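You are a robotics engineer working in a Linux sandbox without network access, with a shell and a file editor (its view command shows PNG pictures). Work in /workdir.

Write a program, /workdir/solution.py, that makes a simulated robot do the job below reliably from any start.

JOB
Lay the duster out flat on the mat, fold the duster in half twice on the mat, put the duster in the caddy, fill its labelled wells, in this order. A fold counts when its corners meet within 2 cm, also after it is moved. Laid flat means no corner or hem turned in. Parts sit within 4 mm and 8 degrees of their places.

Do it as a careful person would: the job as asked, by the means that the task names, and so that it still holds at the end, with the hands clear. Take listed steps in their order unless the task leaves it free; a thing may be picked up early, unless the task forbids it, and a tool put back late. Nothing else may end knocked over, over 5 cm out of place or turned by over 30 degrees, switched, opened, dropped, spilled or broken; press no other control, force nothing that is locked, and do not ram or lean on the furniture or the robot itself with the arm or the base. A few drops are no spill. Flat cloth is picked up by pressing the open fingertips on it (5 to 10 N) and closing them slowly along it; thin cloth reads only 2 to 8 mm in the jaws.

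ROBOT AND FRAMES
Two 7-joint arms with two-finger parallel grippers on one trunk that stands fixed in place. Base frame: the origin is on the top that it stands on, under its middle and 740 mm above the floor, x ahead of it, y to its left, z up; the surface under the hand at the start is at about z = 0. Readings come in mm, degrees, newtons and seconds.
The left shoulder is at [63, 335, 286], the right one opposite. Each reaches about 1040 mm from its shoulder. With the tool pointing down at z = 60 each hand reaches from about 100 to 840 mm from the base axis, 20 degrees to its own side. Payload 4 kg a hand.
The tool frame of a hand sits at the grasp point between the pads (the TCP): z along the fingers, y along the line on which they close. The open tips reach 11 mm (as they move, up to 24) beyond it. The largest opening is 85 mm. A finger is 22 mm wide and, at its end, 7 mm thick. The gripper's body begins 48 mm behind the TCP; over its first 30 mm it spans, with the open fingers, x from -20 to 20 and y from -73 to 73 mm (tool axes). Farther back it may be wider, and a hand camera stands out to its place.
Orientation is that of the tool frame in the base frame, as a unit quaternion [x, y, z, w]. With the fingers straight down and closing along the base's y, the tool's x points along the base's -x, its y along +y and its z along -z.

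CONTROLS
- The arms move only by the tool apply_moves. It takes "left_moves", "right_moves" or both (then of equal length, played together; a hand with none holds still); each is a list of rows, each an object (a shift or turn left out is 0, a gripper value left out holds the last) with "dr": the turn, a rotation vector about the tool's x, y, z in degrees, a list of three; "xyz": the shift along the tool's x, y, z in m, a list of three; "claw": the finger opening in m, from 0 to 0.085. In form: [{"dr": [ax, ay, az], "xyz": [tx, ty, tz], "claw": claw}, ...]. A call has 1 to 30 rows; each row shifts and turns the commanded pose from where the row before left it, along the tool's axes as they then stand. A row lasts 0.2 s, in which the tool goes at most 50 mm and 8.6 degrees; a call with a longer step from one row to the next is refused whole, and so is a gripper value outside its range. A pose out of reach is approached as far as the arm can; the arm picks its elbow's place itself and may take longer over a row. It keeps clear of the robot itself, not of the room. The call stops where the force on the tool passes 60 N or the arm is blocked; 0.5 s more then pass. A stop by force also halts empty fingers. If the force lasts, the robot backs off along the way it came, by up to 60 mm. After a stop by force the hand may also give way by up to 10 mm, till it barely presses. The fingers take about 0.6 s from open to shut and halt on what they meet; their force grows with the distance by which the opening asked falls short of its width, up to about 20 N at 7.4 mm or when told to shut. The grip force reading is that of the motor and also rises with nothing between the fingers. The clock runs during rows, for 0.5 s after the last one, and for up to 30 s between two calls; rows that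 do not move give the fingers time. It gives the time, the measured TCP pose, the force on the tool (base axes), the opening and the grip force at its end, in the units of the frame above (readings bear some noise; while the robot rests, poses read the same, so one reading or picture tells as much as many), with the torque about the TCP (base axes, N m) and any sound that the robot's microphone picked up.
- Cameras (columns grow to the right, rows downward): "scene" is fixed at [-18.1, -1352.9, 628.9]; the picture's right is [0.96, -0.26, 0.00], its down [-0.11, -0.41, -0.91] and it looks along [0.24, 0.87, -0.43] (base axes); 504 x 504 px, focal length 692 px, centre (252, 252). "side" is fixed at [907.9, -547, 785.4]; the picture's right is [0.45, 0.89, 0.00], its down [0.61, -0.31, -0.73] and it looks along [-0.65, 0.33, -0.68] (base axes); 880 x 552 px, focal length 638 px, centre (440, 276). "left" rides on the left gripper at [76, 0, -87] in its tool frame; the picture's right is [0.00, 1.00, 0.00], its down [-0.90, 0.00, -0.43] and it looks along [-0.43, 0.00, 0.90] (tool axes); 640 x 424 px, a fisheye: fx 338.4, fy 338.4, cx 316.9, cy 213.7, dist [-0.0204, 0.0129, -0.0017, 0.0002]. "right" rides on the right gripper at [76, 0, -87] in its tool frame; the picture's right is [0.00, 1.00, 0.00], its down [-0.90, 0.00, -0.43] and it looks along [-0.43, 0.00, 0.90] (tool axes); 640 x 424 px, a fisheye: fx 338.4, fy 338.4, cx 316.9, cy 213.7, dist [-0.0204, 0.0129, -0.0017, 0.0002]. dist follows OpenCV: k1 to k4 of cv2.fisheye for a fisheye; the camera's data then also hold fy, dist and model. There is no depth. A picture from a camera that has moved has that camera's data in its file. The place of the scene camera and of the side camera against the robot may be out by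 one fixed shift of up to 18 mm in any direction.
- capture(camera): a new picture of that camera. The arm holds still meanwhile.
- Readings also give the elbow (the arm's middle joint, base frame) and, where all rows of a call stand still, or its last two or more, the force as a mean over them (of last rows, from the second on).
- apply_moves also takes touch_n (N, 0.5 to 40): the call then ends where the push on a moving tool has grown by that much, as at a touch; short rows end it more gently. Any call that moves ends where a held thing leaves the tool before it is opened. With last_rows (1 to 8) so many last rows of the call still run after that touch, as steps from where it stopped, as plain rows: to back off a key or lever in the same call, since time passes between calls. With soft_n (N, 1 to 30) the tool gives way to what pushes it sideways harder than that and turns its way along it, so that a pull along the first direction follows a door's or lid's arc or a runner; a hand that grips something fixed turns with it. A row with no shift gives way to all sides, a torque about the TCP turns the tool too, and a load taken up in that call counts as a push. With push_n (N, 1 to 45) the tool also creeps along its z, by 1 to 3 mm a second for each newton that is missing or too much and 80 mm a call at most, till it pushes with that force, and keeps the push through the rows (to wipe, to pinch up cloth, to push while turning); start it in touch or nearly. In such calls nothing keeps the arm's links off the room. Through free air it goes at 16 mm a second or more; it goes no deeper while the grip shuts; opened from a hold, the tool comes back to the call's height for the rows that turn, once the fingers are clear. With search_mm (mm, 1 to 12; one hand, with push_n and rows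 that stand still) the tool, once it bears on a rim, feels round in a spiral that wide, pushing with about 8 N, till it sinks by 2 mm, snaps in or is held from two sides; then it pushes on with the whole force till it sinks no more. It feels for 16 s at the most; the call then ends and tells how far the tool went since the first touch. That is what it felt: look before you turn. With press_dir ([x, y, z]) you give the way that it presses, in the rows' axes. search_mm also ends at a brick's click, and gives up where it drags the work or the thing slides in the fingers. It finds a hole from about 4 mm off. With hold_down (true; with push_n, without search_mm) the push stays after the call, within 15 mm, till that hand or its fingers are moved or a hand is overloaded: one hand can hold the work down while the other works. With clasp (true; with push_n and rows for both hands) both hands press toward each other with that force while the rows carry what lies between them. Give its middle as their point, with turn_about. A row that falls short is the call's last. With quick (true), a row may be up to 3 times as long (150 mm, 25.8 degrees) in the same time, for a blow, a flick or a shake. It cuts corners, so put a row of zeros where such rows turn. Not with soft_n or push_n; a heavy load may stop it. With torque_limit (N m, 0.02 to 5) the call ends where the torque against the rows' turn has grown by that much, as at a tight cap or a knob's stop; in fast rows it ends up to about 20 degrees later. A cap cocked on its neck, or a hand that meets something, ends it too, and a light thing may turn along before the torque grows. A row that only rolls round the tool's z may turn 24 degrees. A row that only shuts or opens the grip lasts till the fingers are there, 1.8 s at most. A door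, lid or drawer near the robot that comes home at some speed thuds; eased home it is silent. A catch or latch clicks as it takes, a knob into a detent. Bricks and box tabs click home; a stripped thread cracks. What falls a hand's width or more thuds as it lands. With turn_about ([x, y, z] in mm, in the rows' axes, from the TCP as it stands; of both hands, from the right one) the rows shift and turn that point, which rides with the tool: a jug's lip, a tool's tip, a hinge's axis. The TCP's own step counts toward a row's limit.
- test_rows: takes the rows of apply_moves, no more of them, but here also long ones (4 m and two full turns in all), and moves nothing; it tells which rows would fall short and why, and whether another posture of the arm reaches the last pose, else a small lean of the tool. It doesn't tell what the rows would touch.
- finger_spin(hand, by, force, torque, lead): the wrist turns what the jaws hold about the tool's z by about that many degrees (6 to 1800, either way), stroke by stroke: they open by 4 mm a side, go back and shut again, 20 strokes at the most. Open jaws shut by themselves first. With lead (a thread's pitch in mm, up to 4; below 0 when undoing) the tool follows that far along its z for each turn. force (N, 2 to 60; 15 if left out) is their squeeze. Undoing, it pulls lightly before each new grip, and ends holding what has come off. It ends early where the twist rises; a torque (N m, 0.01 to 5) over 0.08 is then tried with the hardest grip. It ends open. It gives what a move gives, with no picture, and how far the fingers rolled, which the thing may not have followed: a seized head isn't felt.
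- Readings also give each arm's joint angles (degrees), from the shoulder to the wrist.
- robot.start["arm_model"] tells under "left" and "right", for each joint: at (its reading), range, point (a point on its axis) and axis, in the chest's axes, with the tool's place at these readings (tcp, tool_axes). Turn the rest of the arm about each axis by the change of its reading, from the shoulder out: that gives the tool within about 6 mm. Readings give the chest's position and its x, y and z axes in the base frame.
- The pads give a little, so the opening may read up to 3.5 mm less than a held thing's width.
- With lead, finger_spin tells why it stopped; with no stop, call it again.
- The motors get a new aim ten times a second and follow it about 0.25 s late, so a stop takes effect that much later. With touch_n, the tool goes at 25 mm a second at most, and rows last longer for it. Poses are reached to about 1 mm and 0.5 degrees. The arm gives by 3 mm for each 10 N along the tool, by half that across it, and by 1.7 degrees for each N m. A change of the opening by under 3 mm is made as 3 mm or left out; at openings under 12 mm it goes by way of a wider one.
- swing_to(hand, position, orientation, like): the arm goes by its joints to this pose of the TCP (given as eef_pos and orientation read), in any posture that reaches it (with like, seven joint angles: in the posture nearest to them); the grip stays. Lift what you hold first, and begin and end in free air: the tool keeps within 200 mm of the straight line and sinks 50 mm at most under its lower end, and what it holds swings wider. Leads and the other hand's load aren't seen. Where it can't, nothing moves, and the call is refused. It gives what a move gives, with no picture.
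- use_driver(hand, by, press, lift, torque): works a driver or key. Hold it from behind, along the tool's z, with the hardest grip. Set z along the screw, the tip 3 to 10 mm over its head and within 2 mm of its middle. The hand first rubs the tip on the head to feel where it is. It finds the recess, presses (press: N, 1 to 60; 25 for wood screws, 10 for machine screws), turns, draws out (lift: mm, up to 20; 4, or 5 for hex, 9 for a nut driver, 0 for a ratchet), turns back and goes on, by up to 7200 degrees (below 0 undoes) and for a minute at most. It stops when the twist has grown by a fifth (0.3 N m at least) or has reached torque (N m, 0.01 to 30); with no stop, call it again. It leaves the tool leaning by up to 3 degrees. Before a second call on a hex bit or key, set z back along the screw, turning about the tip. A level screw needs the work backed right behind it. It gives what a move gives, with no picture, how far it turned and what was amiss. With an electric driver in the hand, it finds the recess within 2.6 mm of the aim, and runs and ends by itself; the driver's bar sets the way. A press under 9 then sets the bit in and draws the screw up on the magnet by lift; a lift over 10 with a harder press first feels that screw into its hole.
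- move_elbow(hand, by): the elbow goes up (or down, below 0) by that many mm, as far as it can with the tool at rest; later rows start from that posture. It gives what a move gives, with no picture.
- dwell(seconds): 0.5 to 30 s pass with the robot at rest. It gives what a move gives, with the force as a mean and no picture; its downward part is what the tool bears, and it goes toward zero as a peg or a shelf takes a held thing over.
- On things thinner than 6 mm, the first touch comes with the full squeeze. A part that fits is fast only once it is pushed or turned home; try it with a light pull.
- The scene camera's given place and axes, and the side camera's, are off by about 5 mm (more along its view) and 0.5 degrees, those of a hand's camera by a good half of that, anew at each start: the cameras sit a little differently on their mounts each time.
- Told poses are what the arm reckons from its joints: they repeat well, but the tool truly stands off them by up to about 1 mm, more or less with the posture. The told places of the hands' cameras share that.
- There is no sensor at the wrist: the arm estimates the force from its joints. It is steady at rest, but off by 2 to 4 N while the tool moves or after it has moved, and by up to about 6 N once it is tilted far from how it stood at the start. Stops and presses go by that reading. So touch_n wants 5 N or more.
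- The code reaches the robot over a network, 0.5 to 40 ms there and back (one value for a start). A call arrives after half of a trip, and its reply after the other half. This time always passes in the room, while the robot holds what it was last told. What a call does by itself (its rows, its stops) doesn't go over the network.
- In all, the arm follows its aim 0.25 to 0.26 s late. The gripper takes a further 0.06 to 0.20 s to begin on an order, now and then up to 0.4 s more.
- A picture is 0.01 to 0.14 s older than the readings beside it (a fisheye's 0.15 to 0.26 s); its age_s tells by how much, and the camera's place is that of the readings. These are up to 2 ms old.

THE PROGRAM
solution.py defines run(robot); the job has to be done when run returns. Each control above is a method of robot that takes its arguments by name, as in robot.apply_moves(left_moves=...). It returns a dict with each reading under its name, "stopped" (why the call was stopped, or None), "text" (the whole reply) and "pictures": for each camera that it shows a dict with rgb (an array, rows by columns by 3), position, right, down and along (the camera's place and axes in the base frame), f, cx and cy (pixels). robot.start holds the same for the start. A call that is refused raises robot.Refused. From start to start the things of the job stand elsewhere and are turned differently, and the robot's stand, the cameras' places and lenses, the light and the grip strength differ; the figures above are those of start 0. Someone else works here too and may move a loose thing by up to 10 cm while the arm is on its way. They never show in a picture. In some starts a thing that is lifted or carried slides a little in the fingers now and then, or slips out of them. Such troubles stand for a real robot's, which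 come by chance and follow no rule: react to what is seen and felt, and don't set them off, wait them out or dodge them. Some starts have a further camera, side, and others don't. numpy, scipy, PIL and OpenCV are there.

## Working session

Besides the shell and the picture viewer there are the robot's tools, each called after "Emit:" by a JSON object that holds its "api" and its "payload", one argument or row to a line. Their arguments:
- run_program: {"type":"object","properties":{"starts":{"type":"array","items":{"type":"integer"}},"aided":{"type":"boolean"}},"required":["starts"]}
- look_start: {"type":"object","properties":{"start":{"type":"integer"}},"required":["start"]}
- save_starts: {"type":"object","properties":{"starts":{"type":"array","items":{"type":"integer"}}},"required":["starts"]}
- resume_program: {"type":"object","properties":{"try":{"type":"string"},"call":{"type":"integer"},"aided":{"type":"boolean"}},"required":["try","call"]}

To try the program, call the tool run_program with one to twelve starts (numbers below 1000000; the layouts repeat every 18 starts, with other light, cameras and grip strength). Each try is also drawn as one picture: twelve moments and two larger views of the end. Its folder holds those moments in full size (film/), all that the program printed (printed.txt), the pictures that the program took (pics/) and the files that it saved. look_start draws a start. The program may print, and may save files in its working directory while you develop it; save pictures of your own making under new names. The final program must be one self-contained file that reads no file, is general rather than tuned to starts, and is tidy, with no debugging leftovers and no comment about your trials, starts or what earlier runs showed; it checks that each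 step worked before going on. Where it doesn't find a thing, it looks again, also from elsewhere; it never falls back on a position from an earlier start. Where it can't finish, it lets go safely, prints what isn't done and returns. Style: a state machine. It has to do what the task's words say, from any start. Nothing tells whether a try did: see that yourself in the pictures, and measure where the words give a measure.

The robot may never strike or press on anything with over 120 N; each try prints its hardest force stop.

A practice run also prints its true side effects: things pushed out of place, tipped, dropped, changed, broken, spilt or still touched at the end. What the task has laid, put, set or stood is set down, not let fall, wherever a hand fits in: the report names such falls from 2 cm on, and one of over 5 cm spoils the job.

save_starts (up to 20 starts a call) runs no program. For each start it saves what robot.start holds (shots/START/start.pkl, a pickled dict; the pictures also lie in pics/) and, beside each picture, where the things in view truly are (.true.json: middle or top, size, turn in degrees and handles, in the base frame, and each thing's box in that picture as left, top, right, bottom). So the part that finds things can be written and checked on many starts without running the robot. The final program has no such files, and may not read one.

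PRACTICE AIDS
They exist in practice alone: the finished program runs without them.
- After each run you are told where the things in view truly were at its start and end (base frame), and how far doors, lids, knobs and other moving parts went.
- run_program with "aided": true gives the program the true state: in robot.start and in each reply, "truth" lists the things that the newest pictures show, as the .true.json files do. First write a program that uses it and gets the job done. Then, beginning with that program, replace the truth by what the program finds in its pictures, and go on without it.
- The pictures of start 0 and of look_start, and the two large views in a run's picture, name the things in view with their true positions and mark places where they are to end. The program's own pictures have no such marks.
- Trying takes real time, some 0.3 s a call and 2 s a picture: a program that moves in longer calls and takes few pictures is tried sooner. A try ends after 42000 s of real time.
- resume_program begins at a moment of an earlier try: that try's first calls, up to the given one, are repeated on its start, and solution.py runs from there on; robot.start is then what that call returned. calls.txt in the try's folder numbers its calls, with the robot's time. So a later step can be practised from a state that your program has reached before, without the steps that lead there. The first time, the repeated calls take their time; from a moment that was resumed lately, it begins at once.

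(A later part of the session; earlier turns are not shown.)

Emit:
{"api": "run_program", "payload": {
  "starts": [66,67,68,69,70,71,72,73,74,75,76,77],
  "aided": true
}}

```text
start 66: the program ran to its end; ended at 349 s after 199 calls; force stops 0; side effects: none; picture: runs/161_start66/film.png
truly, at the start (base frame, mm): duster middle [470.0, -455.0, 17.0], its own corners [[325.0, -478.0, 12.0], [479.0, -607.0, 5.0], [587.0, -488.0, 5.0], [444.0, -312.0, 5.0]], 35% lying open; mat top [110.0, -103.0, 2.0], turned 45.0 degrees; caddy top [468.0, -454.0, 4.0], turned 49.0 degrees; caddy middle [493.0, -425.0, 13.0], turned -41.0 degrees; tool oil dropper middle [431.0, -216.0, 54.0], turned -153.0 degrees; polish tin middle [358.0, -268.0, 23.0], turned -32.0 degrees; grease stick middle [248.0, -443.0, 40.0], turned -13.0 degrees; round brush middle [284.0, -373.0, 53.0], turned -13.0 degrees; deep twenty-four socket middle [585.0, -682.0, 33.0], turned -57.0 degrees; short thirty-two socket middle [524.0, -744.0, 19.0], turned 151.0 degrees; spark plug socket middle [641.0, -623.0, 32.0], turned -66.0 degrees; tall socket extension middle [639.0, -740.0, 63.0], turned -75.0 degrees
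truly, at the end (base frame, mm): duster middle [478.0, -451.0, 9.0], its own corners [[472.0, -324.0, 7.0], [471.0, -327.0, 9.0], [466.0, -336.0, 12.0], [471.0, -332.0, 5.0]], 26% lying open; mat top [110.0, -103.0, 2.0], turned 45.0 degrees; caddy top [468.0, -454.0, 4.0], turned 49.0 degrees; caddy middle [493.0, -425.0, 13.0], turned -41.0 degrees; tool oil dropper middle [508.0, -277.0, 58.0], turned -166.0 degrees; polish tin middle [555.0, -319.0, 27.0], turned -99.0 degrees; grease stick middle [601.0, -360.0, 44.0], turned -28.0 degrees; round brush middle [639.0, -394.0, 57.0], turned -26.0 degrees; spark plug socket middle [641.0, -623.0, 32.0], turned -66.0 degrees; deep twenty-four socket middle [585.0, -682.0, 33.0], turned -57.0 degrees; drive adaptor middle [705.0, -565.0, 20.0], turned -58.0 degrees; short thirty-two socket middle [524.0, -744.0, 19.0], turned 151.0 degrees; tall socket extension middle [639.0, -740.0, 63.0], turned -75.0 degrees; deep twenty-seven socket middle [699.0, -679.0, 33.0], turned -60.0 degrees; short twenty-four socket middle [756.0, -619.0, 19.0], turned 175.0 degrees; deep eighteen socket middle [576.0, -797.0, 33.0], turned 165.0 degrees
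The job is done.

start 67: the program ran to its end; ended at 431 s after 240 calls; force stops 0; side effects: none; picture: runs/161_start67/film.png
truly, at the start (base frame, mm): duster middle [440.0, -480.0, 17.0], its own corners [[293.0, -486.0, 12.0], [431.0, -633.0, 5.0], [552.0, -527.0, 5.0], [430.0, -335.0, 5.0]], 35% lying open; mat top [110.0, -103.0, 2.0], turned 45.0 degrees; caddy top [438.0, -479.0, 4.0], turned 42.0 degrees; caddy middle [467.0, -453.0, 13.0], turned -48.0 degrees; tool oil dropper middle [213.0, -437.0, 54.0], turned 8.0 degrees; polish tin middle [357.0, -204.0, 24.0], turned -16.0 degrees; grease stick middle [252.0, -367.0, 40.0], turned -11.0 degrees; round brush middle [354.0, -317.0, 53.0], turned -47.0 degrees; deep twenty-four socket middle [584.0, -682.0, 33.0], turned -57.0 degrees; spark plug socket middle [641.0, -624.0, 32.0], turned -66.0 degrees; short thirty-two socket middle [524.0, -744.0, 19.0], turned 151.0 degrees; tall socket extension middle [638.0, -740.0, 63.0], turned -75.0 degrees; deep eighteen socket middle [576.0, -797.0, 33.0], turned 165.0 degrees; drive adaptor middle [705.0, -565.0, 20.0], turned -58.0 degrees; deep twenty-seven socket middle [698.0, -679.0, 33.0], turned -60.0 degrees; short twenty-four socket middle [756.0, -619.0, 19.0], turned 175.0 degrees
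truly, at the end (base frame, mm): duster middle [445.0, -482.0, 9.0], its own corners [[455.0, -358.0, 7.0], [456.0, -355.0, 8.0], [450.0, -362.0, 15.0], [455.0, -370.0, 5.0]], 27% lying open; mat top [110.0, -103.0, 2.0], turned 45.0 degrees; caddy top [437.0, -479.0, 4.0], turned 42.0 degrees; caddy middle [467.0, -453.0, 13.0], turned -48.0 degrees; tool oil dropper middle [499.0, -309.0, 58.0], turned 1.0 degrees; polish tin middle [541.0, -356.0, 27.0], turned -34.0 degrees; grease stick middle [581.0, -402.0, 44.0], turned 81.0 degrees; round brush middle [616.0, -440.0, 57.0], turned -69.0 degrees; spark plug socket middle [641.0, -624.0, 32.0], turned -66.0 degrees; deep twenty-four socket middle [584.0, -682.0, 33.0], turned -57.0 degrees; drive adaptor middle [705.0, -565.0, 20.0], turned -58.0 degrees; short thirty-two socket middle [524.0, -744.0, 19.0], turned 151.0 degrees; tall socket extension middle [638.0, -740.0, 63.0], turned -75.0 degrees; deep twenty-seven socket middle [698.0, -679.0, 33.0], turned -60.0 degrees; deep eighteen socket middle [576.0, -797.0, 33.0], turned 165.0 degrees; short twenty-four socket middle [756.0, -619.0, 19.0], turned 175.0 degrees
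fill: a move was stopped: stopped in row 7 (right hand): the held thing left the tool; the commanded pose is now the measured one
The job is done.

start 68: the program ran to its end; ended at 400 s after 224 calls; force stops 0; side effects: none; picture: runs/161_start68/film.png
truly, at the start (base frame, mm): duster middle [434.0, -515.0, 17.0], its own corners [[290.0, -540.0, 12.0], [447.0, -667.0, 5.0], [553.0, -546.0, 5.0], [405.0, -372.0, 5.0]], 35% lying open; mat top [110.0, -103.0, 2.0], turned 45.0 degrees; caddy top [432.0, -514.0, 4.0], turned 50.0 degrees; caddy middle [457.0, -484.0, 13.0], turned -40.0 degrees; tool oil dropper middle [188.0, -400.0, 54.0], turned 135.0 degrees; polish tin middle [336.0, -277.0, 23.0], turned -133.0 degrees; grease stick middle [244.0, -361.0, 40.0], turned 47.0 degrees; round brush middle [297.0, -336.0, 53.0], turned -26.0 degrees; deep twenty-four socket middle [584.0, -682.0, 33.0], turned -57.0 degrees; spark plug socket middle [641.0, -624.0, 32.0], turned -66.0 degrees; tall socket extension middle [638.0, -740.0, 63.0], turned -75.0 degrees; short thirty-two socket middle [524.0, -744.0, 19.0], turned 151.0 degrees; drive adaptor middle [705.0, -565.0, 20.0], turned -58.0 degrees; deep twenty-seven socket middle [698.0, -679.0, 33.0], turned -60.0 degrees; deep eighteen socket middle [576.0, -797.0, 33.0], turned 165.0 degrees; short twenty-four socket middle [756.0, -619.0, 19.0], turned 175.0 degrees
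truly, at the end (base frame, mm): duster middle [443.0, -505.0, 9.0], its own corners [[428.0, -383.0, 7.0], [436.0, -377.0, 5.0], [434.0, -386.0, 11.0], [429.0, -392.0, 5.0]], 27% lying open; mat top [110.0, -103.0, 2.0], turned 45.0 degrees; caddy top [433.0, -514.0, 4.0], turned 49.0 degrees; caddy middle [458.0, -484.0, 13.0], turned -41.0 degrees; tool oil dropper middle [472.0, -336.0, 58.0], turned 16.0 degrees; polish tin middle [519.0, -377.0, 27.0], turned -143.0 degrees; grease stick middle [566.0, -417.0, 44.0], turned 144.0 degrees; round brush middle [604.0, -451.0, 57.0], turned -73.0 degrees; deep twenty-four socket middle [584.0, -682.0, 33.0], turned -57.0 degrees; spark plug socket middle [641.0, -624.0, 32.0], turned -66.0 degrees; short thirty-two socket middle [524.0, -744.0, 19.0], turned 151.0 degrees; tall socket extension middle [638.0, -740.0, 63.0], turned -75.0 degrees; drive adaptor middle [705.0, -565.0, 20.0], turned -58.0 degrees; deep twenty-seven socket middle [698.0, -679.0, 33.0], turned -60.0 degrees; deep eighteen socket middle [576.0, -797.0, 33.0], turned 165.0 degrees; short twenty-four socket middle [756.0, -619.0, 19.0], turned 175.0 degrees
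park: the polish is not in the hand
The job is done.

start 69: the program ran to its end; ended at 409 s after 220 calls; force stops 0; side effects: none; picture: runs/161_start69/film.png
truly, at the start (base frame, mm): duster middle [387.0, -528.0, 17.0], its own corners [[241.0, -531.0, 12.0], [377.0, -680.0, 5.0], [499.0, -575.0, 5.0], [379.0, -382.0, 5.0]], 34% lying open; mat top [110.0, -103.0, 2.0], turned 45.0 degrees; caddy top [385.0, -526.0, 4.0], turned 41.0 degrees; caddy middle [414.0, -501.0, 13.0], turned -49.0 degrees; tool oil dropper middle [220.0, -458.0, 54.0], turned -64.0 degrees; polish tin middle [426.0, -239.0, 23.0], turned 106.0 degrees; grease stick middle [262.0, -380.0, 40.0], turned -72.0 degrees; round brush middle [301.0, -332.0, 53.0], turned -40.0 degrees; deep twenty-four socket middle [584.0, -682.0, 33.0], turned -57.0 degrees; spark plug socket middle [641.0, -624.0, 32.0], turned -66.0 degrees; short thirty-two socket middle [524.0, -744.0, 19.0], turned 151.0 degrees; drive adaptor middle [705.0, -565.0, 20.0], turned -58.0 degrees; tall socket extension middle [638.0, -740.0, 63.0], turned -75.0 degrees
truly, at the end (base frame, mm): duster middle [396.0, -530.0, 9.0], its own corners [[412.0, -406.0, 6.0], [414.0, -407.0, 7.0], [408.0, -413.0, 10.0], [402.0, -412.0, 5.0]], 26% lying open; mat top [110.0, -103.0, 2.0], turned 45.0 degrees; caddy top [386.0, -527.0, 4.0], turned 41.0 degrees; caddy middle [415.0, -501.0, 13.0], turned -49.0 degrees; tool oil dropper middle [449.0, -358.0, 58.0], turned -87.0 degrees; polish tin middle [491.0, -405.0, 27.0], turned 87.0 degrees; grease stick middle [531.0, -452.0, 44.0], turned -103.0 degrees; round brush middle [565.0, -489.0, 57.0], turned -81.0 degrees; deep twenty-four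 socket middle [584.0, -682.0, 33.0], turned -57.0 degrees; short thirty-two socket middle [524.0, -744.0, 19.0], turned 151.0 degrees; spark plug socket middle [641.0, -624.0, 32.0], turned -66.0 degrees; tall socket extension middle [638.0, -740.0, 63.0], turned -75.0 degrees; deep eighteen socket middle [576.0, -797.0, 33.0], turned 165.0 degrees; drive adaptor middle [705.0, -565.0, 20.0], turned -58.0 degrees; deep twenty-seven socket middle [698.0, -679.0, 33.0], turned -60.0 degrees; short twenty-four socket middle [756.0, -619.0, 19.0], turned 175.0 degrees
The job is done.

start 70: the program ran to its end; ended at 411 s after 232 calls; force stops 0; side effects: none; picture: runs/161_start70/film.png
truly, at the start (base frame, mm): duster middle [471.0, -451.0, 17.0], its own corners [[329.0, -489.0, 12.0], [496.0, -602.0, 5.0], [591.0, -472.0, 5.0], [430.0, -312.0, 5.0]], 35% lying open; mat top [110.0, -103.0, 2.0], turned 45.0 degrees; caddy top [469.0, -450.0, 4.0], turned 55.0 degrees; caddy middle [491.0, -419.0, 13.0], turned -35.0 degrees; tool oil dropper middle [200.0, -504.0, 54.0], turned -159.0 degrees; polish tin middle [381.0, -212.0, 23.0], turned 88.0 degrees; grease stick middle [316.0, -273.0, 40.0], turned 41.0 degrees; round brush middle [230.0, -375.0, 53.0], turned -62.0 degrees; deep twenty-four socket middle [584.0, -682.0, 33.0], turned -57.0 degrees; spark plug socket middle [641.0, -624.0, 32.0], turned -66.0 degrees; short thirty-two socket middle [524.0, -744.0, 19.0], turned 151.0 degrees; drive adaptor middle [705.0, -565.0, 20.0], turned -58.0 degrees; tall socket extension middle [638.0, -740.0, 63.0], turned -75.0 degrees
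truly, at the end (base frame, mm): duster middle [475.0, -448.0, 9.0], its own corners [[445.0, -326.0, 8.0], [445.0, -328.0, 10.0], [438.0, -335.0, 12.0], [445.0, -337.0, 5.0]], 26% lying open; mat top [110.0, -103.0, 2.0], turned 45.0 degrees; caddy top [471.0, -446.0, 4.0], turned 54.0 degrees; caddy middle [494.0, -414.0, 13.0], turned -36.0 degrees; tool oil dropper middle [495.0, -266.0, 58.0], turned 169.0 degrees; polish tin middle [546.0, -304.0, 27.0], turned 96.0 degrees; grease stick middle [596.0, -340.0, 44.0], turned 23.0 degrees; round brush middle [637.0, -370.0, 57.0], turned -97.0 degrees; spark plug socket middle [641.0, -624.0, 32.0], turned -66.0 degrees; deep twenty-four socket middle [584.0, -682.0, 33.0], turned -57.0 degrees; drive adaptor middle [705.0, -565.0, 20.0], turned -58.0 degrees; short thirty-two socket middle [524.0, -744.0, 19.0], turned 151.0 degrees; tall socket extension middle [638.0, -740.0, 63.0], turned -75.0 degrees; deep twenty-seven socket middle [698.0, -679.0, 33.0], turned -60.0 degrees; short twenty-four socket middle [756.0, -619.0, 19.0], turned 175.0 degrees; deep eighteen socket middle [576.0, -797.0, 33.0], turned 165.0 degrees
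fill: the polish is not in the hand
The job is done.

start 71: the program ran to its end; ended at 381 s after 204 calls; force stops 0; side effects: none; picture: runs/161_start71/film.png
truly, at the start (base frame, mm): duster middle [392.0, -500.0, 17.0], its own corners [[250.0, -464.0, 12.0], [342.0, -644.0, 5.0], [488.0, -575.0, 5.0], [424.0, -357.0, 5.0]], 35% lying open; mat top [110.0, -103.0, 2.0], turned 45.0 degrees; caddy top [391.0, -498.0, 4.0], turned 26.0 degrees; caddy middle [426.0, -481.0, 13.0], turned -64.0 degrees; tool oil dropper middle [174.0, -446.0, 54.0], turned -126.0 degrees; polish tin middle [429.0, -174.0, 23.0], turned 28.0 degrees; grease stick middle [225.0, -372.0, 40.0], turned 145.0 degrees; round brush middle [353.0, -272.0, 53.0], turned -18.0 degrees; deep twenty-four socket middle [585.0, -682.0, 33.0], turned -57.0 degrees; short thirty-two socket middle [524.0, -744.0, 19.0], turned 151.0 degrees; spark plug socket middle [641.0, -623.0, 32.0], turned -66.0 degrees; tall socket extension middle [639.0, -740.0, 63.0], turned -75.0 degrees; deep eighteen socket middle [576.0, -797.0, 33.0], turned 165.0 degrees; deep twenty-seven socket middle [699.0, -679.0, 33.0], turned -60.0 degrees; drive adaptor middle [705.0, -565.0, 20.0], turned -58.0 degrees; short twenty-four socket middle [756.0, -619.0, 19.0], turned 175.0 degrees
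truly, at the end (base frame, mm): duster middle [402.0, -496.0, 9.0], its own corners [[445.0, -377.0, 6.0], [449.0, -383.0, 8.0], [441.0, -387.0, 10.0], [441.0, -381.0, 5.0]], 27% lying open; mat top [110.0, -103.0, 2.0], turned 45.0 degrees; caddy top [394.0, -495.0, 4.0], turned 25.0 degrees; caddy middle [429.0, -479.0, 13.0], turned -65.0 degrees; tool oil dropper middle [500.0, -350.0, 58.0], turned -179.0 degrees; polish tin middle [528.0, -406.0, 27.0], turned 8.0 degrees; grease stick middle [555.0, -462.0, 44.0], turned -113.0 degrees; round brush middle [575.0, -508.0, 57.0], turned -45.0 degrees; deep twenty-four socket middle [585.0, -682.0, 33.0], turned -57.0 degrees; spark plug socket middle [641.0, -623.0, 32.0], turned -66.0 degrees; short thirty-two socket middle [524.0, -744.0, 19.0], turned 151.0 degrees; tall socket extension middle [639.0, -740.0, 63.0], turned -75.0 degrees; drive adaptor middle [705.0, -565.0, 20.0], turned -58.0 degrees; deep eighteen socket middle [576.0, -797.0, 33.0], turned 165.0 degrees; deep twenty-seven socket middle [699.0, -679.0, 33.0], turned -60.0 degrees; short twenty-four socket middle [756.0, -619.0, 19.0], turned 175.0 degrees
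The job is done.

start 72: the program ran to its end; ended at 369 s after 203 calls; force stops 0; side effects: none; picture: runs/161_start72/film.png
truly, at the start (base frame, mm): duster middle [408.0, -481.0, 17.0], its own corners [[262.0, -501.0, 12.0], [414.0, -634.0, 5.0], [525.0, -516.0, 5.0], [384.0, -338.0, 5.0]], 34% lying open; mat top [110.0, -103.0, 2.0], turned 45.0 degrees; caddy top [405.0, -480.0, 4.0], turned 48.0 degrees; caddy middle [432.0, -451.0, 13.0], turned -42.0 degrees; tool oil dropper middle [211.0, -404.0, 54.0], turned 60.0 degrees; polish tin middle [324.0, -250.0, 24.0], turned -98.0 degrees; grease stick middle [433.0, -179.0, 40.0], turned -55.0 degrees; round brush middle [310.0, -349.0, 53.0], turned -49.0 degrees; deep twenty-four socket middle [584.0, -682.0, 33.0], turned -57.0 degrees; spark plug socket middle [641.0, -624.0, 32.0], turned -66.0 degrees; short thirty-two socket middle [524.0, -744.0, 19.0], turned 151.0 degrees; tall socket extension middle [638.0, -740.0, 63.0], turned -75.0 degrees; drive adaptor middle [705.0, -565.0, 20.0], turned -58.0 degrees; deep eighteen socket middle [576.0, -797.0, 33.0], turned 165.0 degrees; deep twenty-seven socket middle [698.0, -679.0, 33.0], turned -60.0 degrees
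truly, at the end (base frame, mm): duster middle [415.0, -471.0, 9.0], its own corners [[407.0, -346.0, 6.0], [410.0, -343.0, 7.0], [402.0, -353.0, 11.0], [410.0, -361.0, 5.0]], 28% lying open; mat top [110.0, -103.0, 2.0], turned 45.0 degrees; caddy top [406.0, -480.0, 4.0], turned 48.0 degrees; caddy middle [432.0, -452.0, 13.0], turned -42.0 degrees; tool oil dropper middle [450.0, -305.0, 58.0], turned 176.0 degrees; polish tin middle [495.0, -349.0, 27.0], turned -88.0 degrees; grease stick middle [541.0, -389.0, 44.0], turned -83.0 degrees; round brush middle [579.0, -423.0, 57.0], turned -76.0 degrees; deep twenty-four socket middle [584.0, -682.0, 33.0], turned -57.0 degrees; spark plug socket middle [641.0, -624.0, 32.0], turned -66.0 degrees; short thirty-two socket middle [524.0, -744.0, 19.0], turned 151.0 degrees; drive adaptor middle [705.0, -565.0, 20.0], turned -58.0 degrees; tall socket extension middle [638.0, -740.0, 63.0], turned -75.0 degrees; deep twenty-seven socket middle [698.0, -679.0, 33.0], turned -60.0 degrees; deep eighteen socket middle [576.0, -797.0, 33.0], turned 165.0 degrees; short twenty-four socket middle [756.0, -619.0, 19.0], turned 175.0 degrees
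The job is done.

start 73: the program ran to its end; ended at 381 s after 203 calls; force stops 0; side effects: none; picture: runs/161_start73/film.png
truly, at the start (base frame, mm): duster middle [382.0, -490.0, 17.0], its own corners [[236.0, -497.0, 12.0], [374.0, -643.0, 5.0], [495.0, -536.0, 5.0], [372.0, -345.0, 5.0]], 35% lying open; mat top [110.0, -103.0, 2.0], turned 45.0 degrees; caddy top [380.0, -489.0, 4.0], turned 42.0 degrees; caddy middle [409.0, -463.0, 13.0], turned -48.0 degrees; tool oil dropper middle [330.0, -268.0, 54.0], turned 175.0 degrees; polish tin middle [479.0, -222.0, 23.0], turned -167.0 degrees; grease stick middle [225.0, -404.0, 40.0], turned 19.0 degrees; round brush middle [272.0, -333.0, 53.0], turned -34.0 degrees; deep twenty-four socket middle [584.0, -682.0, 33.0], turned -57.0 degrees; short thirty-two socket middle [524.0, -744.0, 19.0], turned 151.0 degrees; spark plug socket middle [641.0, -624.0, 32.0], turned -66.0 degrees; tall socket extension middle [638.0, -740.0, 63.0], turned -75.0 degrees; deep eighteen socket middle [576.0, -797.0, 33.0], turned 165.0 degrees; deep twenty-seven socket middle [698.0, -679.0, 33.0], turned -60.0 degrees; drive adaptor middle [705.0, -565.0, 20.0], turned -58.0 degrees
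truly, at the end (base frame, mm): duster middle [386.0, -482.0, 9.0], its own corners [[387.0, -360.0, 7.0], [383.0, -354.0, 8.0], [381.0, -360.0, 11.0], [386.0, -369.0, 5.0]], 27% lying open; mat top [110.0, -103.0, 2.0], turned 45.0 degrees; caddy top [380.0, -489.0, 4.0], turned 42.0 degrees; caddy middle [409.0, -463.0, 13.0], turned -48.0 degrees; tool oil dropper middle [440.0, -318.0, 58.0], turned 149.0 degrees; polish tin middle [482.0, -365.0, 27.0], turned 176.0 degrees; grease stick middle [523.0, -411.0, 44.0], turned 132.0 degrees; round brush middle [558.0, -448.0, 57.0], turned -65.0 degrees; deep twenty-four socket middle [584.0, -682.0, 33.0], turned -57.0 degrees; spark plug socket middle [641.0, -624.0, 32.0], turned -66.0 degrees; short thirty-two socket middle [524.0, -744.0, 19.0], turned 151.0 degrees; tall socket extension middle [638.0, -740.0, 63.0], turned -75.0 degrees; drive adaptor middle [705.0, -565.0, 20.0], turned -58.0 degrees; deep eighteen socket middle [576.0, -797.0, 33.0], turned 165.0 degrees; deep twenty-seven socket middle [698.0, -679.0, 33.0], turned -60.0 degrees; short twenty-four socket middle [756.0, -619.0, 19.0], turned 175.0 degrees
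The job is done.

start 74: the program ran to its end; ended at 440 s after 230 calls; force stops 0; side effects: none; picture: runs/161_start74/film.png
truly, at the start (base frame, mm): duster middle [370.0, -532.0, 17.0], its own corners [[224.0, -544.0, 12.0], [368.0, -685.0, 5.0], [484.0, -574.0, 5.0], [354.0, -388.0, 5.0]], 35% lying open; mat top [110.0, -103.0, 2.0], turned 45.0 degrees; caddy top [368.0, -531.0, 4.0], turned 44.0 degrees; caddy middle [395.0, -504.0, 13.0], turned -46.0 degrees; tool oil dropper middle [241.0, -413.0, 54.0], turned 10.0 degrees; polish tin middle [388.0, -253.0, 23.0], turned 132.0 degrees; grease stick middle [215.0, -357.0, 40.0], turned 127.0 degrees; round brush middle [288.0, -325.0, 53.0], turned -67.0 degrees; deep twenty-four socket middle [584.0, -682.0, 33.0], turned -57.0 degrees; short thirty-two socket middle [524.0, -744.0, 19.0], turned 151.0 degrees; spark plug socket middle [641.0, -624.0, 32.0], turned -66.0 degrees; tall socket extension middle [638.0, -740.0, 63.0], turned -75.0 degrees; deep eighteen socket middle [576.0, -797.0, 33.0], turned 165.0 degrees; deep twenty-seven socket middle [698.0, -679.0, 33.0], turned -60.0 degrees; drive adaptor middle [705.0, -565.0, 20.0], turned -58.0 degrees; short twenty-four socket middle [756.0, -619.0, 19.0], turned 175.0 degrees
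truly, at the end (base frame, mm): duster middle [376.0, -523.0, 9.0], its own corners [[376.0, -397.0, 7.0], [379.0, -399.0, 8.0], [379.0, -407.0, 10.0], [374.0, -407.0, 5.0]], 26% lying open; mat top [110.0, -103.0, 2.0], turned 45.0 degrees; caddy top [367.0, -531.0, 4.0], turned 44.0 degrees; caddy middle [395.0, -504.0, 13.0], turned -46.0 degrees; tool oil dropper middle [422.0, -359.0, 58.0], turned -3.0 degrees; polish tin middle [465.0, -405.0, 27.0], turned 116.0 degrees; grease stick middle [509.0, -449.0, 44.0], turned -134.0 degrees; round brush middle [544.0, -485.0, 57.0], turned -90.0 degrees; deep twenty-four socket middle [584.0, -682.0, 33.0], turned -57.0 degrees; short thirty-two socket middle [524.0, -744.0, 19.0], turned 151.0 degrees; spark plug socket middle [641.0, -624.0, 32.0], turned -66.0 degrees; tall socket extension middle [638.0, -740.0, 63.0], turned -75.0 degrees; deep eighteen socket middle [576.0, -797.0, 33.0], turned 165.0 degrees; drive adaptor middle [705.0, -565.0, 20.0], turned -58.0 degrees; deep twenty-seven socket middle [698.0, -679.0, 33.0], turned -60.0 degrees; short twenty-four socket middle [756.0, -619.0, 19.0], turned 175.0 degrees
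park: the polish is not in the hand
The job is done.

start 75: the program ran to its end; ended at 418 s after 211 calls; force stops 0; side effects: none; picture: runs/161_start75/film.png
truly, at the start (base frame, mm): duster middle [456.0, -515.0, 17.0], its own corners [[326.0, -582.0, 12.0], [513.0, -657.0, 5.0], [578.0, -510.0, 5.0], [387.0, -387.0, 5.0]], 35% lying open; mat top [110.0, -103.0, 2.0], turned 45.0 degrees; caddy top [454.0, -515.0, 4.0], turned 67.0 degrees; caddy middle [469.0, -479.0, 13.0], turned -23.0 degrees; tool oil dropper middle [194.0, -448.0, 54.0], turned -1.0 degrees; polish tin middle [360.0, -206.0, 24.0], turned 28.0 degrees; grease stick middle [229.0, -393.0, 40.0], turned -55.0 degrees; round brush middle [353.0, -292.0, 53.0], turned -21.0 degrees; deep twenty-four socket middle [585.0, -682.0, 33.0], turned -57.0 degrees; spark plug socket middle [641.0, -623.0, 32.0], turned -66.0 degrees; short thirty-two socket middle [524.0, -744.0, 19.0], turned 151.0 degrees; tall socket extension middle [639.0, -740.0, 63.0], turned -75.0 degrees; deep eighteen socket middle [576.0, -797.0, 33.0], turned 165.0 degrees; deep twenty-seven socket middle [699.0, -679.0, 33.0], turned -60.0 degrees; drive adaptor middle [705.0, -565.0, 20.0], turned -58.0 degrees; short twenty-four socket middle [756.0, -619.0, 19.0], turned 175.0 degrees
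truly, at the end (base frame, mm): duster middle [517.0, -420.0, 9.0], its own corners [[498.0, -285.0, 5.0], [516.0, -300.0, 9.0], [493.0, -322.0, 10.0], [497.0, -297.0, 5.0]], 27% lying open; mat top [110.0, -103.0, 2.0], turned 45.0 degrees; caddy top [509.0, -397.0, 4.0], turned 65.0 degrees; caddy middle [525.0, -362.0, 13.0], turned -25.0 degrees; tool oil dropper middle [598.0, -145.0, 54.0], turned 14.0 degrees; polish tin middle [733.0, -338.0, 23.0], turned 27.0 degrees; grease stick middle [648.0, -195.0, 40.0], turned 35.0 degrees; round brush middle [701.0, -247.0, 53.0], turned -21.0 degrees; spark plug socket middle [641.0, -623.0, 32.0], turned -66.0 degrees; deep twenty-four socket middle [585.0, -682.0, 33.0], turned -57.0 degrees; drive adaptor middle [705.0, -565.0, 20.0], turned -58.0 degrees; short thirty-two socket middle [524.0, -744.0, 19.0], turned 151.0 degrees; tall socket extension middle [639.0, -740.0, 63.0], turned -75.0 degrees; deep twenty-seven socket middle [699.0, -679.0, 33.0], turned -60.0 degrees; short twenty-four socket middle [756.0, -619.0, 19.0], turned 175.0 degrees; deep eighteen socket middle [576.0, -797.0, 33.0], turned 165.0 degrees
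put_in: the duster does not lie folded in the tray
put_in: the duster does not lie folded in the tray
put_in: the right hand has no cloth
put_in: the duster does not lie folded in the tray
The job is done.

start 76: the program ran to its end; ended at 318 s after 157 calls; force stops 0; side effects: none; picture: runs/161_start76/film.png
truly, at the start (base frame, mm): duster middle [393.0, -526.0, 17.0], its own corners [[247.0, -512.0, 12.0], [364.0, -676.0, 5.0], [498.0, -587.0, 5.0], [402.0, -381.0, 5.0]], 34% lying open; mat top [110.0, -103.0, 2.0], turned 45.0 degrees; caddy top [391.0, -525.0, 4.0], turned 34.0 degrees; caddy middle [423.0, -503.0, 13.0], turned -56.0 degrees; tool oil dropper middle [174.0, -436.0, 54.0], turned -32.0 degrees; polish tin middle [396.0, -254.0, 23.0], turned 71.0 degrees; grease stick middle [266.0, -404.0, 40.0], turned 110.0 degrees; round brush middle [287.0, -322.0, 53.0], turned -50.0 degrees; deep twenty-four socket middle [585.0, -682.0, 33.0], turned -57.0 degrees; short thirty-two socket middle [524.0, -744.0, 19.0], turned 151.0 degrees; spark plug socket middle [641.0, -623.0, 32.0], turned -66.0 degrees; tall socket extension middle [639.0, -740.0, 63.0], turned -75.0 degrees; deep eighteen socket middle [576.0, -797.0, 33.0], turned 165.0 degrees; drive adaptor middle [705.0, -565.0, 20.0], turned -58.0 degrees; deep twenty-seven socket middle [699.0, -679.0, 33.0], turned -60.0 degrees
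truly, at the end (base frame, mm): duster middle [269.0, -53.0, 8.0], its own corners [[154.0, -18.0, 5.0], [156.0, -65.0, 5.0], [145.0, -57.0, 4.0], [147.0, -59.0, 3.0]], 28% lying open; mat top [110.0, -103.0, 2.0], turned 45.0 degrees; caddy top [391.0, -525.0, 4.0], turned 34.0 degrees; caddy middle [423.0, -503.0, 13.0], turned -56.0 degrees; tool oil dropper middle [594.0, -143.0, 54.0], turned -62.0 degrees; polish tin middle [714.0, -330.0, 23.0], turned 72.0 degrees; grease stick middle [646.0, -194.0, 40.0], turned 125.0 degrees; round brush middle [696.0, -244.0, 53.0], turned -64.0 degrees
park: the polish is not in the hand
fold_twice: the second fold is not even
The job is done.

start 77: the program ran to its end; ended at 379 s after 223 calls; force stops 0; side effects: none; picture: runs/161_start77/film.png
truly, at the start (base frame, mm): duster middle [466.0, -448.0, 17.0], its own corners [[320.0, -467.0, 12.0], [471.0, -601.0, 5.0], [582.0, -484.0, 5.0], [443.0, -305.0, 5.0]], 35% lying open; mat top [110.0, -103.0, 2.0], turned 45.0 degrees; caddy top [463.0, -447.0, 4.0], turned 47.0 degrees; caddy middle [490.0, -419.0, 13.0], turned -43.0 degrees; tool oil dropper middle [228.0, -455.0, 54.0], turned -172.0 degrees; polish tin middle [323.0, -252.0, 24.0], turned -44.0 degrees; grease stick middle [263.0, -380.0, 40.0], turned 171.0 degrees; round brush middle [295.0, -304.0, 53.0], turned -50.0 degrees; deep twenty-four socket middle [584.0, -682.0, 33.0], turned -57.0 degrees; spark plug socket middle [641.0, -624.0, 32.0], turned -66.0 degrees; short thirty-two socket middle [524.0, -744.0, 19.0], turned 151.0 degrees; drive adaptor middle [705.0, -565.0, 20.0], turned -58.0 degrees; tall socket extension middle [638.0, -740.0, 63.0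], turned -75.0 degrees; deep twenty-seven socket middle [698.0, -679.0, 33.0], turned -60.0 degrees; deep eighteen socket middle [576.0, -797.0, 33.0], turned 165.0 degrees; short twenty-four socket middle [756.0, -619.0, 19.0], turned 175.0 degrees
truly, at the end (base frame, mm): duster middle [477.0, -444.0, 9.0], its own corners [[483.0, -320.0, 7.0], [481.0, -321.0, 9.0], [479.0, -325.0, 11.0], [478.0, -326.0, 5.0]], 27% lying open; mat top [110.0, -103.0, 2.0], turned 45.0 degrees; caddy top [467.0, -443.0, 4.0], turned 47.0 degrees; caddy middle [494.0, -414.0, 13.0], turned -43.0 degrees; tool oil dropper middle [514.0, -268.0, 58.0], turned 170.0 degrees; polish tin middle [559.0, -312.0, 27.0], turned 3.0 degrees; grease stick middle [604.0, -354.0, 44.0], turned -139.0 degrees; round brush middle [641.0, -388.0, 57.0], turned -86.0 degrees; spark plug socket middle [641.0, -624.0, 32.0], turned -66.0 degrees; deep twenty-four socket middle [584.0, -682.0, 33.0], turned -57.0 degrees; drive adaptor middle [705.0, -565.0, 20.0], turned -58.0 degrees; short thirty-two socket middle [524.0, -744.0, 19.0], turned 151.0 degrees; tall socket extension middle [638.0, -740.0, 63.0], turned -75.0 degrees; deep twenty-seven socket middle [698.0, -679.0, 33.0], turned -60.0 degrees; short twenty-four socket middle [756.0, -619.0, 19.0], turned 175.0 degrees; deep eighteen socket middle [576.0, -797.0, 33.0], turned 165.0 degrees
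The job is done.
```

```bash
cd /workdir; python res.py 161; tail -qn1 runs/161_*/printed.txt | sort | uniq -c
```

```text
161_start66 wells 4 mat A[-10, 58] [[5,-5,4],[6,1,5],[6,7,-3]] 12/14 end [[3,2,2],[13,4,5],[7,5,-2]] 13/14
161_start67 wells 4 mat A[-10, 58] [[-3,-1,1],[3,3,9],[8,8,-2]] 14/14 <fill#185 row 7 (right hand): the held thing left the > end [[-2,-1,1],[7,0,8],[9,9,-2]] 15/15
161_start68 wells 4 <park#12 the polish is not in the hand> mat A[1, 45] [[-10,1,-2],[-7,6,4],[5,9,-2]] 17/17 end [[-10,1,-2],[-2,6,4],[6,7,-2]] 17/17
161_start69 wells 4 mat A[-11, 64] [[-2,1,2],[4,0,4],[11,0,-1]] 13/13 end [[-1,2,1],[7,2,4],[11,-3,-1]] 13/13
161_start70 wells 4 mat A[-11, 59] [[6,-2,1],[5,-8,0],[9,7,-2]] 15/15 <fill#150 the polish is not in the hand> end [[1,1,2],[11,1,4],[8,7,-3]] 11/12
161_start71 wells 4 mat A[-8, 64] [[-4,2,1],[0,0,3],[4,5,-2]] 9/9 end [[1,7,2],[10,4,4],[6,0,-1]] 11/11
161_start72 wells 4 mat A[-9, 59] [[-4,0,2],[3,3,5],[10,17,-1]] 23/23 end [[-4,0,1],[8,1,5],[8,13,-1]] 18/18
161_start73 wells 4 mat A[-5, 49] [[-1,-6,2],[1,-2,5],[7,7,-3]] 15/16 end [[-2,-7,1],[4,-5,4],[7,5,-2]] 15/16
161_start74 wells 4 <park#12 the polish is not in the hand> mat A[-4, 42] [[-3,2,0],[-4,9,2],[3,10,-2]] 10/11 end [[-1,4,1],[5,9,3],[8,6,-2]] 10/11
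161_start75 wells 0 mat A[-12, 63] [[1,8,2],[2,8,3],[8,8,-1]] 11/11 <put_in#119 the duster does not lie folded in the tray> <put_in#168 the right hand has no cloth> lay_anew#209 end [[-2,23,4],[30,23,5],[10,8,0]] 37/38
161_start76 wells 0 <park#12 the polish is not in the hand> <fold_twice#119 the second fold is not even> lay_anew#154 end [[32,35,0],[34,21,-1],[34,24,-2]] 47/47
161_start77 wells 4 mat A[-10, 59] [[3,-5,0],[4,-6,2],[9,6,-4]] 13/14 end [[2,-1,2],[6,1,4],[7,1,-2]] 8/8
     12 The job is done.
```

```bash
cd /workdir && grep -n "true caddy" runs/161_start75/log.txt; awk '/^#[0-9]/{n=substr($1,2)+0} n>=119&&n<=135' runs/161_start75/log.txt | sed 's/\(left\|right\) joints allow.*//' | grep -v '> *$' | grep -v ' ap l ' | cut -c1-170
```

```text
3:      true caddy [519.7 -12.   13. ] tilt 0
205:      true caddy [518.3  -6.4  13. ] tilt 0
423:      true caddy [511.2   9.2  13. ] tilt 0
491:      true caddy [487.9  46.7  13. ] tilt 0
538:      true caddy [476.6 110.3  13. ] tilt 0
#119 capture right own [[-12, 63, 4], [-11, 71, 6], [-10, 71, 7], [-4, 71, 3]] D 11/11 open 0.27 top 35.0
   cloth [[-11, 63], [168, 47], [170, 235], [-4, 252]] sides [179.7 188.5 174.6 189.3] area 0.254 blunt [12.8 13.4 17.  15.6]
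== put_in after call 119 rt=838 cpu=9
#120 t=247.5 ap r [401.8 -15.5 197.1] F=[0.4 1.5 1.3] gap=85.1 J=[ 17  10  47 124 -26  49  91] 
#121 t=250.3 sw r [401.8 -15.3 197.1] F=[-1.6  2.   0.6] gap=85.1 J=[-23   8   0 122 -17  46  80] 
#122 capture right own [[-12, 63, 4], [-11, 71, 6], [-10, 71, 7], [-4, 71, 3]] D 11/11 open 0.27 top 35.0
#123 t=253.0 ap r [163.  217.6  34.7] F=[-0.2  1.2  0.8] gap=52.5 J=[ 24  40 -11 110  -9  32  19] 
      own [[-12, 63, 4], [-10, 72, 6], [-10, 71, 7], [-4, 71, 3]] D 11/11 open 0.27 top 35.0
#124 t=256.3 ap r [137.1 218.3  29.7] F=[ 2.4 -0.8  6.5] gap=6.9 J=[ 27  41 -11 112 -10  30  17] 
      own [[-11, 56, 3], [-10, 65, 6], [-7, 65, 8], [-4, 64, 3]] D 11/11 open 0.25 top 36.0
#125 t=258.8 ap r [261.1 141.2  61. ] F=[1.  2.8 0. ] gap=3.6 J=[ -3  34 -14 121 -21  29  24] 
      own [[42, 116, 3], [52, 127, 6], [62, 118, 9], [54, 119, 3]] D 19/20 open 0.25 top 61.0
#126 t=261.5 ap r [431.1  37.3  88.2] F=[-2.1  1.5 -0.4] gap=3.3 J=[-27  30  -6 118 -27  36  25] 
      own [[228, 89, 3], [240, 96, 5], [247, 84, 7], [239, 88, 1]] D 20/20 open 0.23 top 88.0
#127 t=264.9 ap r [623.6 -74.3  46.2] F=[-0.   0.8 -0.4] gap=3.6 J=[-41  47   1  90 -24  50  30] 
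      own [[426, 35, 6], [441, 39, 8], [442, 22, 11], [435, 28, 5]] D 20/21 open 0.25 top 46.0
#128 t=266.0 ap r [623.5 -74.3  46.1] F=[ 0.1  0.9 -0.5] gap=25.7 J=[-41  47   1  90 -24  50  30] 
      own [[426, 35, 5], [441, 39, 8], [442, 22, 11], [435, 28, 5]] D 20/21 open 0.26 top 38.0
#129 t=267.6 ap r [629.2 -87.5 126.4] F=[ 1.5  1.1 -0.2] gap=25.7 J=[-42  41   2  85 -22  60  26] 
      own [[426, 34, 6], [441, 39, 8], [442, 22, 11], [435, 28, 5]] D 20/21 open 0.27 top 37.0
#130 t=271.1 ap r [520.9 -69.3 228.6] F=[ 0.9  0.9 -0.3] gap=84.8 J=[-48  18 -15 102 -10  58  84] 
#131 capture right own [[426, 34, 6], [441, 39, 8], [442, 22, 11], [435, 28, 5]] D 20/21 open 0.27 top 37.0
   cloth [[489, -146], [658, -86], [602, 82], [428, 34]] sides [180.  177.2 181.1 190.7] area 0.254 blunt [13.4 12.5 29.1 14.3]
!! TROUBLE the duster does not lie folded in the tray
== recover after call 131 rt=1007 cpu=10
#132 t=272.1 ap r [520.9 -69.3 228.6] F=[ 0.9  0.9 -0.3] gap=84.8 J=[-48  18 -15 102 -10  58  84] 
#133 t=272.8 ap r [520.9 -69.3 228.6] F=[ 0.9  0.9 -0.3] gap=84.8 J=[-48  18 -15 102 -10  58  84] 
#134 t=277.4 ap r [377.5 222.7 279.8] F=[-0.6  0.7  1.3] gap=84.8 J=[  30   26   29   81  -18   75 -103] 
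#135 capture right own [[426, 34, 6], [441, 39, 8], [442, 22, 11], [435, 28, 5]] D 20/21 open 0.27 top 37.0
```

```bash
cd /workdir && awk '/^#[0-9]/{n=substr($1,2)+0} n>=117&&n<=143' runs/161_start76/log.txt | sed 's/\(left\|right\) joints allow.*//; s/ J=.*\]//' | grep -v '> *$' | cut -c1-170
```

```text
#117 capture right own [[-120, 81, 5], [239, 42, 4], [268, 50, 1], [-93, 45, 3]] D 389/389 open 0.56 top 26.0
#118 t=246.6 sw l [-73.3 269.  300.3] F=[-1.6  0.8 -0.4] gap=84.7 
#119 t=248.9 sw r [ 86.1  81.2 228.6] F=[0.1 2.  1.6] gap=85.1 
   cloth [[-89, 46], [269, 51], [273, 222], [-87, 222]] sides [358.1 171.9 360.1 176.4] area 0.519 blunt [15.6 15.6 13.4 31.1]
== align after call 119 rt=659 cpu=12
== fold_twice after call 119 rt=659 cpu=12
#120 t=252.6 ap l [251.1 209.9 120. ] F=[-0.8  0.8  0.1] gap=54.0 
#120 t=252.6 ap r [341.5  85.6  88.5] F=[0.3 1.8 0.8] gap=85.1 
#121 t=253.9 ap l [251.3 210.4  29.9] F=[-0.9  1.9 -0.5] gap=54.0 
#122 t=257.2 ap l [231.2 210.5  27.2] F=[8.6 1.6 4.9] gap=7.2 
      own [[-120, 81, 5], [241, 50, 4], [268, 59, 1], [-93, 45, 3]] D 388/388 open 0.53 top 26.0
#123 t=259.6 ap l [208.4 218.6 110.3] F=[-0.7  2.3 -1.3] gap=6.5 
      own [[-101, 77, 5], [251, 110, 3], [271, 125, 1], [-72, 44, 3]] D 375/375 open 0.47 top 104.0
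#124 capture right own [[-101, 77, 5], [251, 110, 3], [271, 125, 1], [-72, 44, 3]] D 375/375 open 0.47 top 104.0
   cloth_tip [273.2 125.3   2. ]
#125 t=263.1 ap r [255.5 143.5  33.6] F=[2.5 1.8 0.7] gap=34.6 
      own [[-101, 77, 5], [251, 111, 3], [270, 126, 1], [-72, 44, 3]] D 374/374 open 0.47 top 104.0
#126 t=264.2 ap r [255.5 143.5  33.8] F=[2.6 1.8 1.3] gap=2.3 
      own [[-91, 71, 5], [253, 122, 2], [270, 139, 1], [-62, 41, 3]] D 368/368 open 0.46 top 104.0
#127 t=266.3 ap l [290.7 215.   67.2] F=[-2.3 -0.3 -1.1] gap=6.1 
#127 t=266.3 ap r [311.4  94.3  57.1] F=[3.4 3.4 0.9] gap=2.3 
      own [[-56, 93, 5], [297, 59, 43], [312, 57, 39], [-32, 59, 3]] D 369/371 open 0.5 top 60.0
#128 t=270.1 ap l [190.6 217.9 146.6] F=[-1.  -1.1  0.3] gap=6.1 
#128 t=270.1 ap r [180.2  93.3 143.9] F=[0.9 2.1 0.9] gap=2.3 
      own [[-22, 93, 5], [189, 62, 120], [189, 54, 131], [2, 59, 3]] D 214/248 open 0.35 top 141.0
#129 capture right own [[-22, 93, 5], [189, 62, 120], [189, 54, 131], [2, 59, 3]] D 214/248 open 0.35 top 141.0
   cloth_tip [ 8.2 60.3  5. ]
   cloth_tip [ 15.6 235.7  10. ]
#130 t=274.2 ap l [ 68.5 214.9  81.5] F=[ 0.6 -1.9 -0.9] gap=6.1 
#130 t=274.2 ap r [44.7 94.2 72.1] F=[-0.2  0.8  1.8] gap=2.3 
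      own [[-22, 93, 5], [57, 60, 53], [49, 57, 63], [2, 59, 3]] D 86/98 open 0.29 top 74.0
#131 capture right own [[-22, 93, 5], [57, 60, 53], [48, 57, 63], [2, 59, 3]] D 86/98 open 0.29 top 74.0
   cloth_tip [ 6.4 61.3  5. ]
#132 t=275.4 ap l [ 31.7 215.5  41.4] F=[-1.9  0.1  0.5] gap=6.1 
#132 t=275.4 ap r [ 3.5 96.1 32.8] F=[-0.5  0.5 -0.1] gap=2.3 
      own [[-23, 91, 4], [16, 62, 14], [7, 59, 24], [0, 58, 3]] D 49/50 open 0.28 top 33.0
#133 t=276.6 ap r [ 3.3 96.1 33.2] F=[-1.6 -1.   2.5] gap=20.5 
      own [[-25, 93, 9], [11, 62, 16], [4, 62, 28], [-1, 58, 3]] D 48/49 open 0.28 top 34.0
#134 t=278.5 ap r [-42.3  65.6 103.4] F=[-2.1 -1.1  0.1] gap=20.5 
      own [[-28, 93, 4], [8, 62, 16], [1, 62, 30], [-5, 59, 3]] D 48/50 open 0.28 top 34.0
#135 t=279.8 ap l [ 32.3 215.9  41.8] F=[-1.8  2.3  0.5] gap=44.1 
      own [[-29, 94, 5], [6, 61, 7], [-7, 61, 8], [-5, 59, 3]] D 48/48 open 0.28 top 46.0
#136 t=281.3 ap l [-13.  215.7  39.8] F=[-1.  2.  1.] gap=44.1 
      own [[-29, 91, 5], [6, 59, 5], [-7, 58, 4], [-5, 57, 3]] D 47/47 open 0.28 top 41.0
#137 t=283.1 ap l [-12.9 266.6 159.7] F=[-1.3  0.4 -0.2] gap=44.1 
#137 t=283.1 ap r [ 27.9  66.  152.9] F=[0.6 1.8 0.9] gap=20.5 
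      own [[-29, 91, 5], [6, 59, 5], [-8, 57, 4], [-5, 57, 3]] D 47/47 open 0.28 top 45.0
#138 t=286.3 ap l [-73.3 268.5 299.6] F=[-0.7  1.  -1.1] gap=85.1 
#138 t=286.3 ap r [101.3  80.  197.8] F=[-0.9  0.8 -0.2] gap=85.1 
#139 capture right own [[-29, 91, 5], [6, 59, 5], [-8, 57, 4], [-5, 57, 3]] D 47/47 open 0.28 top 45.0
   cloth [[-3, 58], [171, 40], [167, 242], [-12, 234]] sides [175.  202.4 178.8 175.8] area 0.265 blunt [18.4 14.1 17.  21.2]
!! TROUBLE the second fold is not even
== recover after call 139 rt=920 cpu=12
#140 t=287.2 ap l [-73.5 268.6 299.3] F=[-0.7  1.  -1. ] gap=85.1 
#140 t=287.2 ap r [101.3  80.  197.7] F=[-0.9  0.8 -0.3] gap=85.1 
#141 t=288.0 ap l [-73.5 268.6 299.3] F=[-0.7  1.  -1.1] gap=85.1 
#141 t=288.0 ap r [101.3  80.  197.7] F=[-0.9  0.8 -0.3] gap=85.1 
#142 t=288.7 ap l [-89.2 285.7 298.9] F=[-1.3  0.4  0. ] gap=85.1 
#143 t=293.2 ap l [-73.9 268.6 301.4] F=[-1.9  0.2 -1.1] gap=85.1 
#143 t=293.2 ap r [374.1 222.  280.9] F=[-0.6  0.2  0.5] gap=85.1 
```

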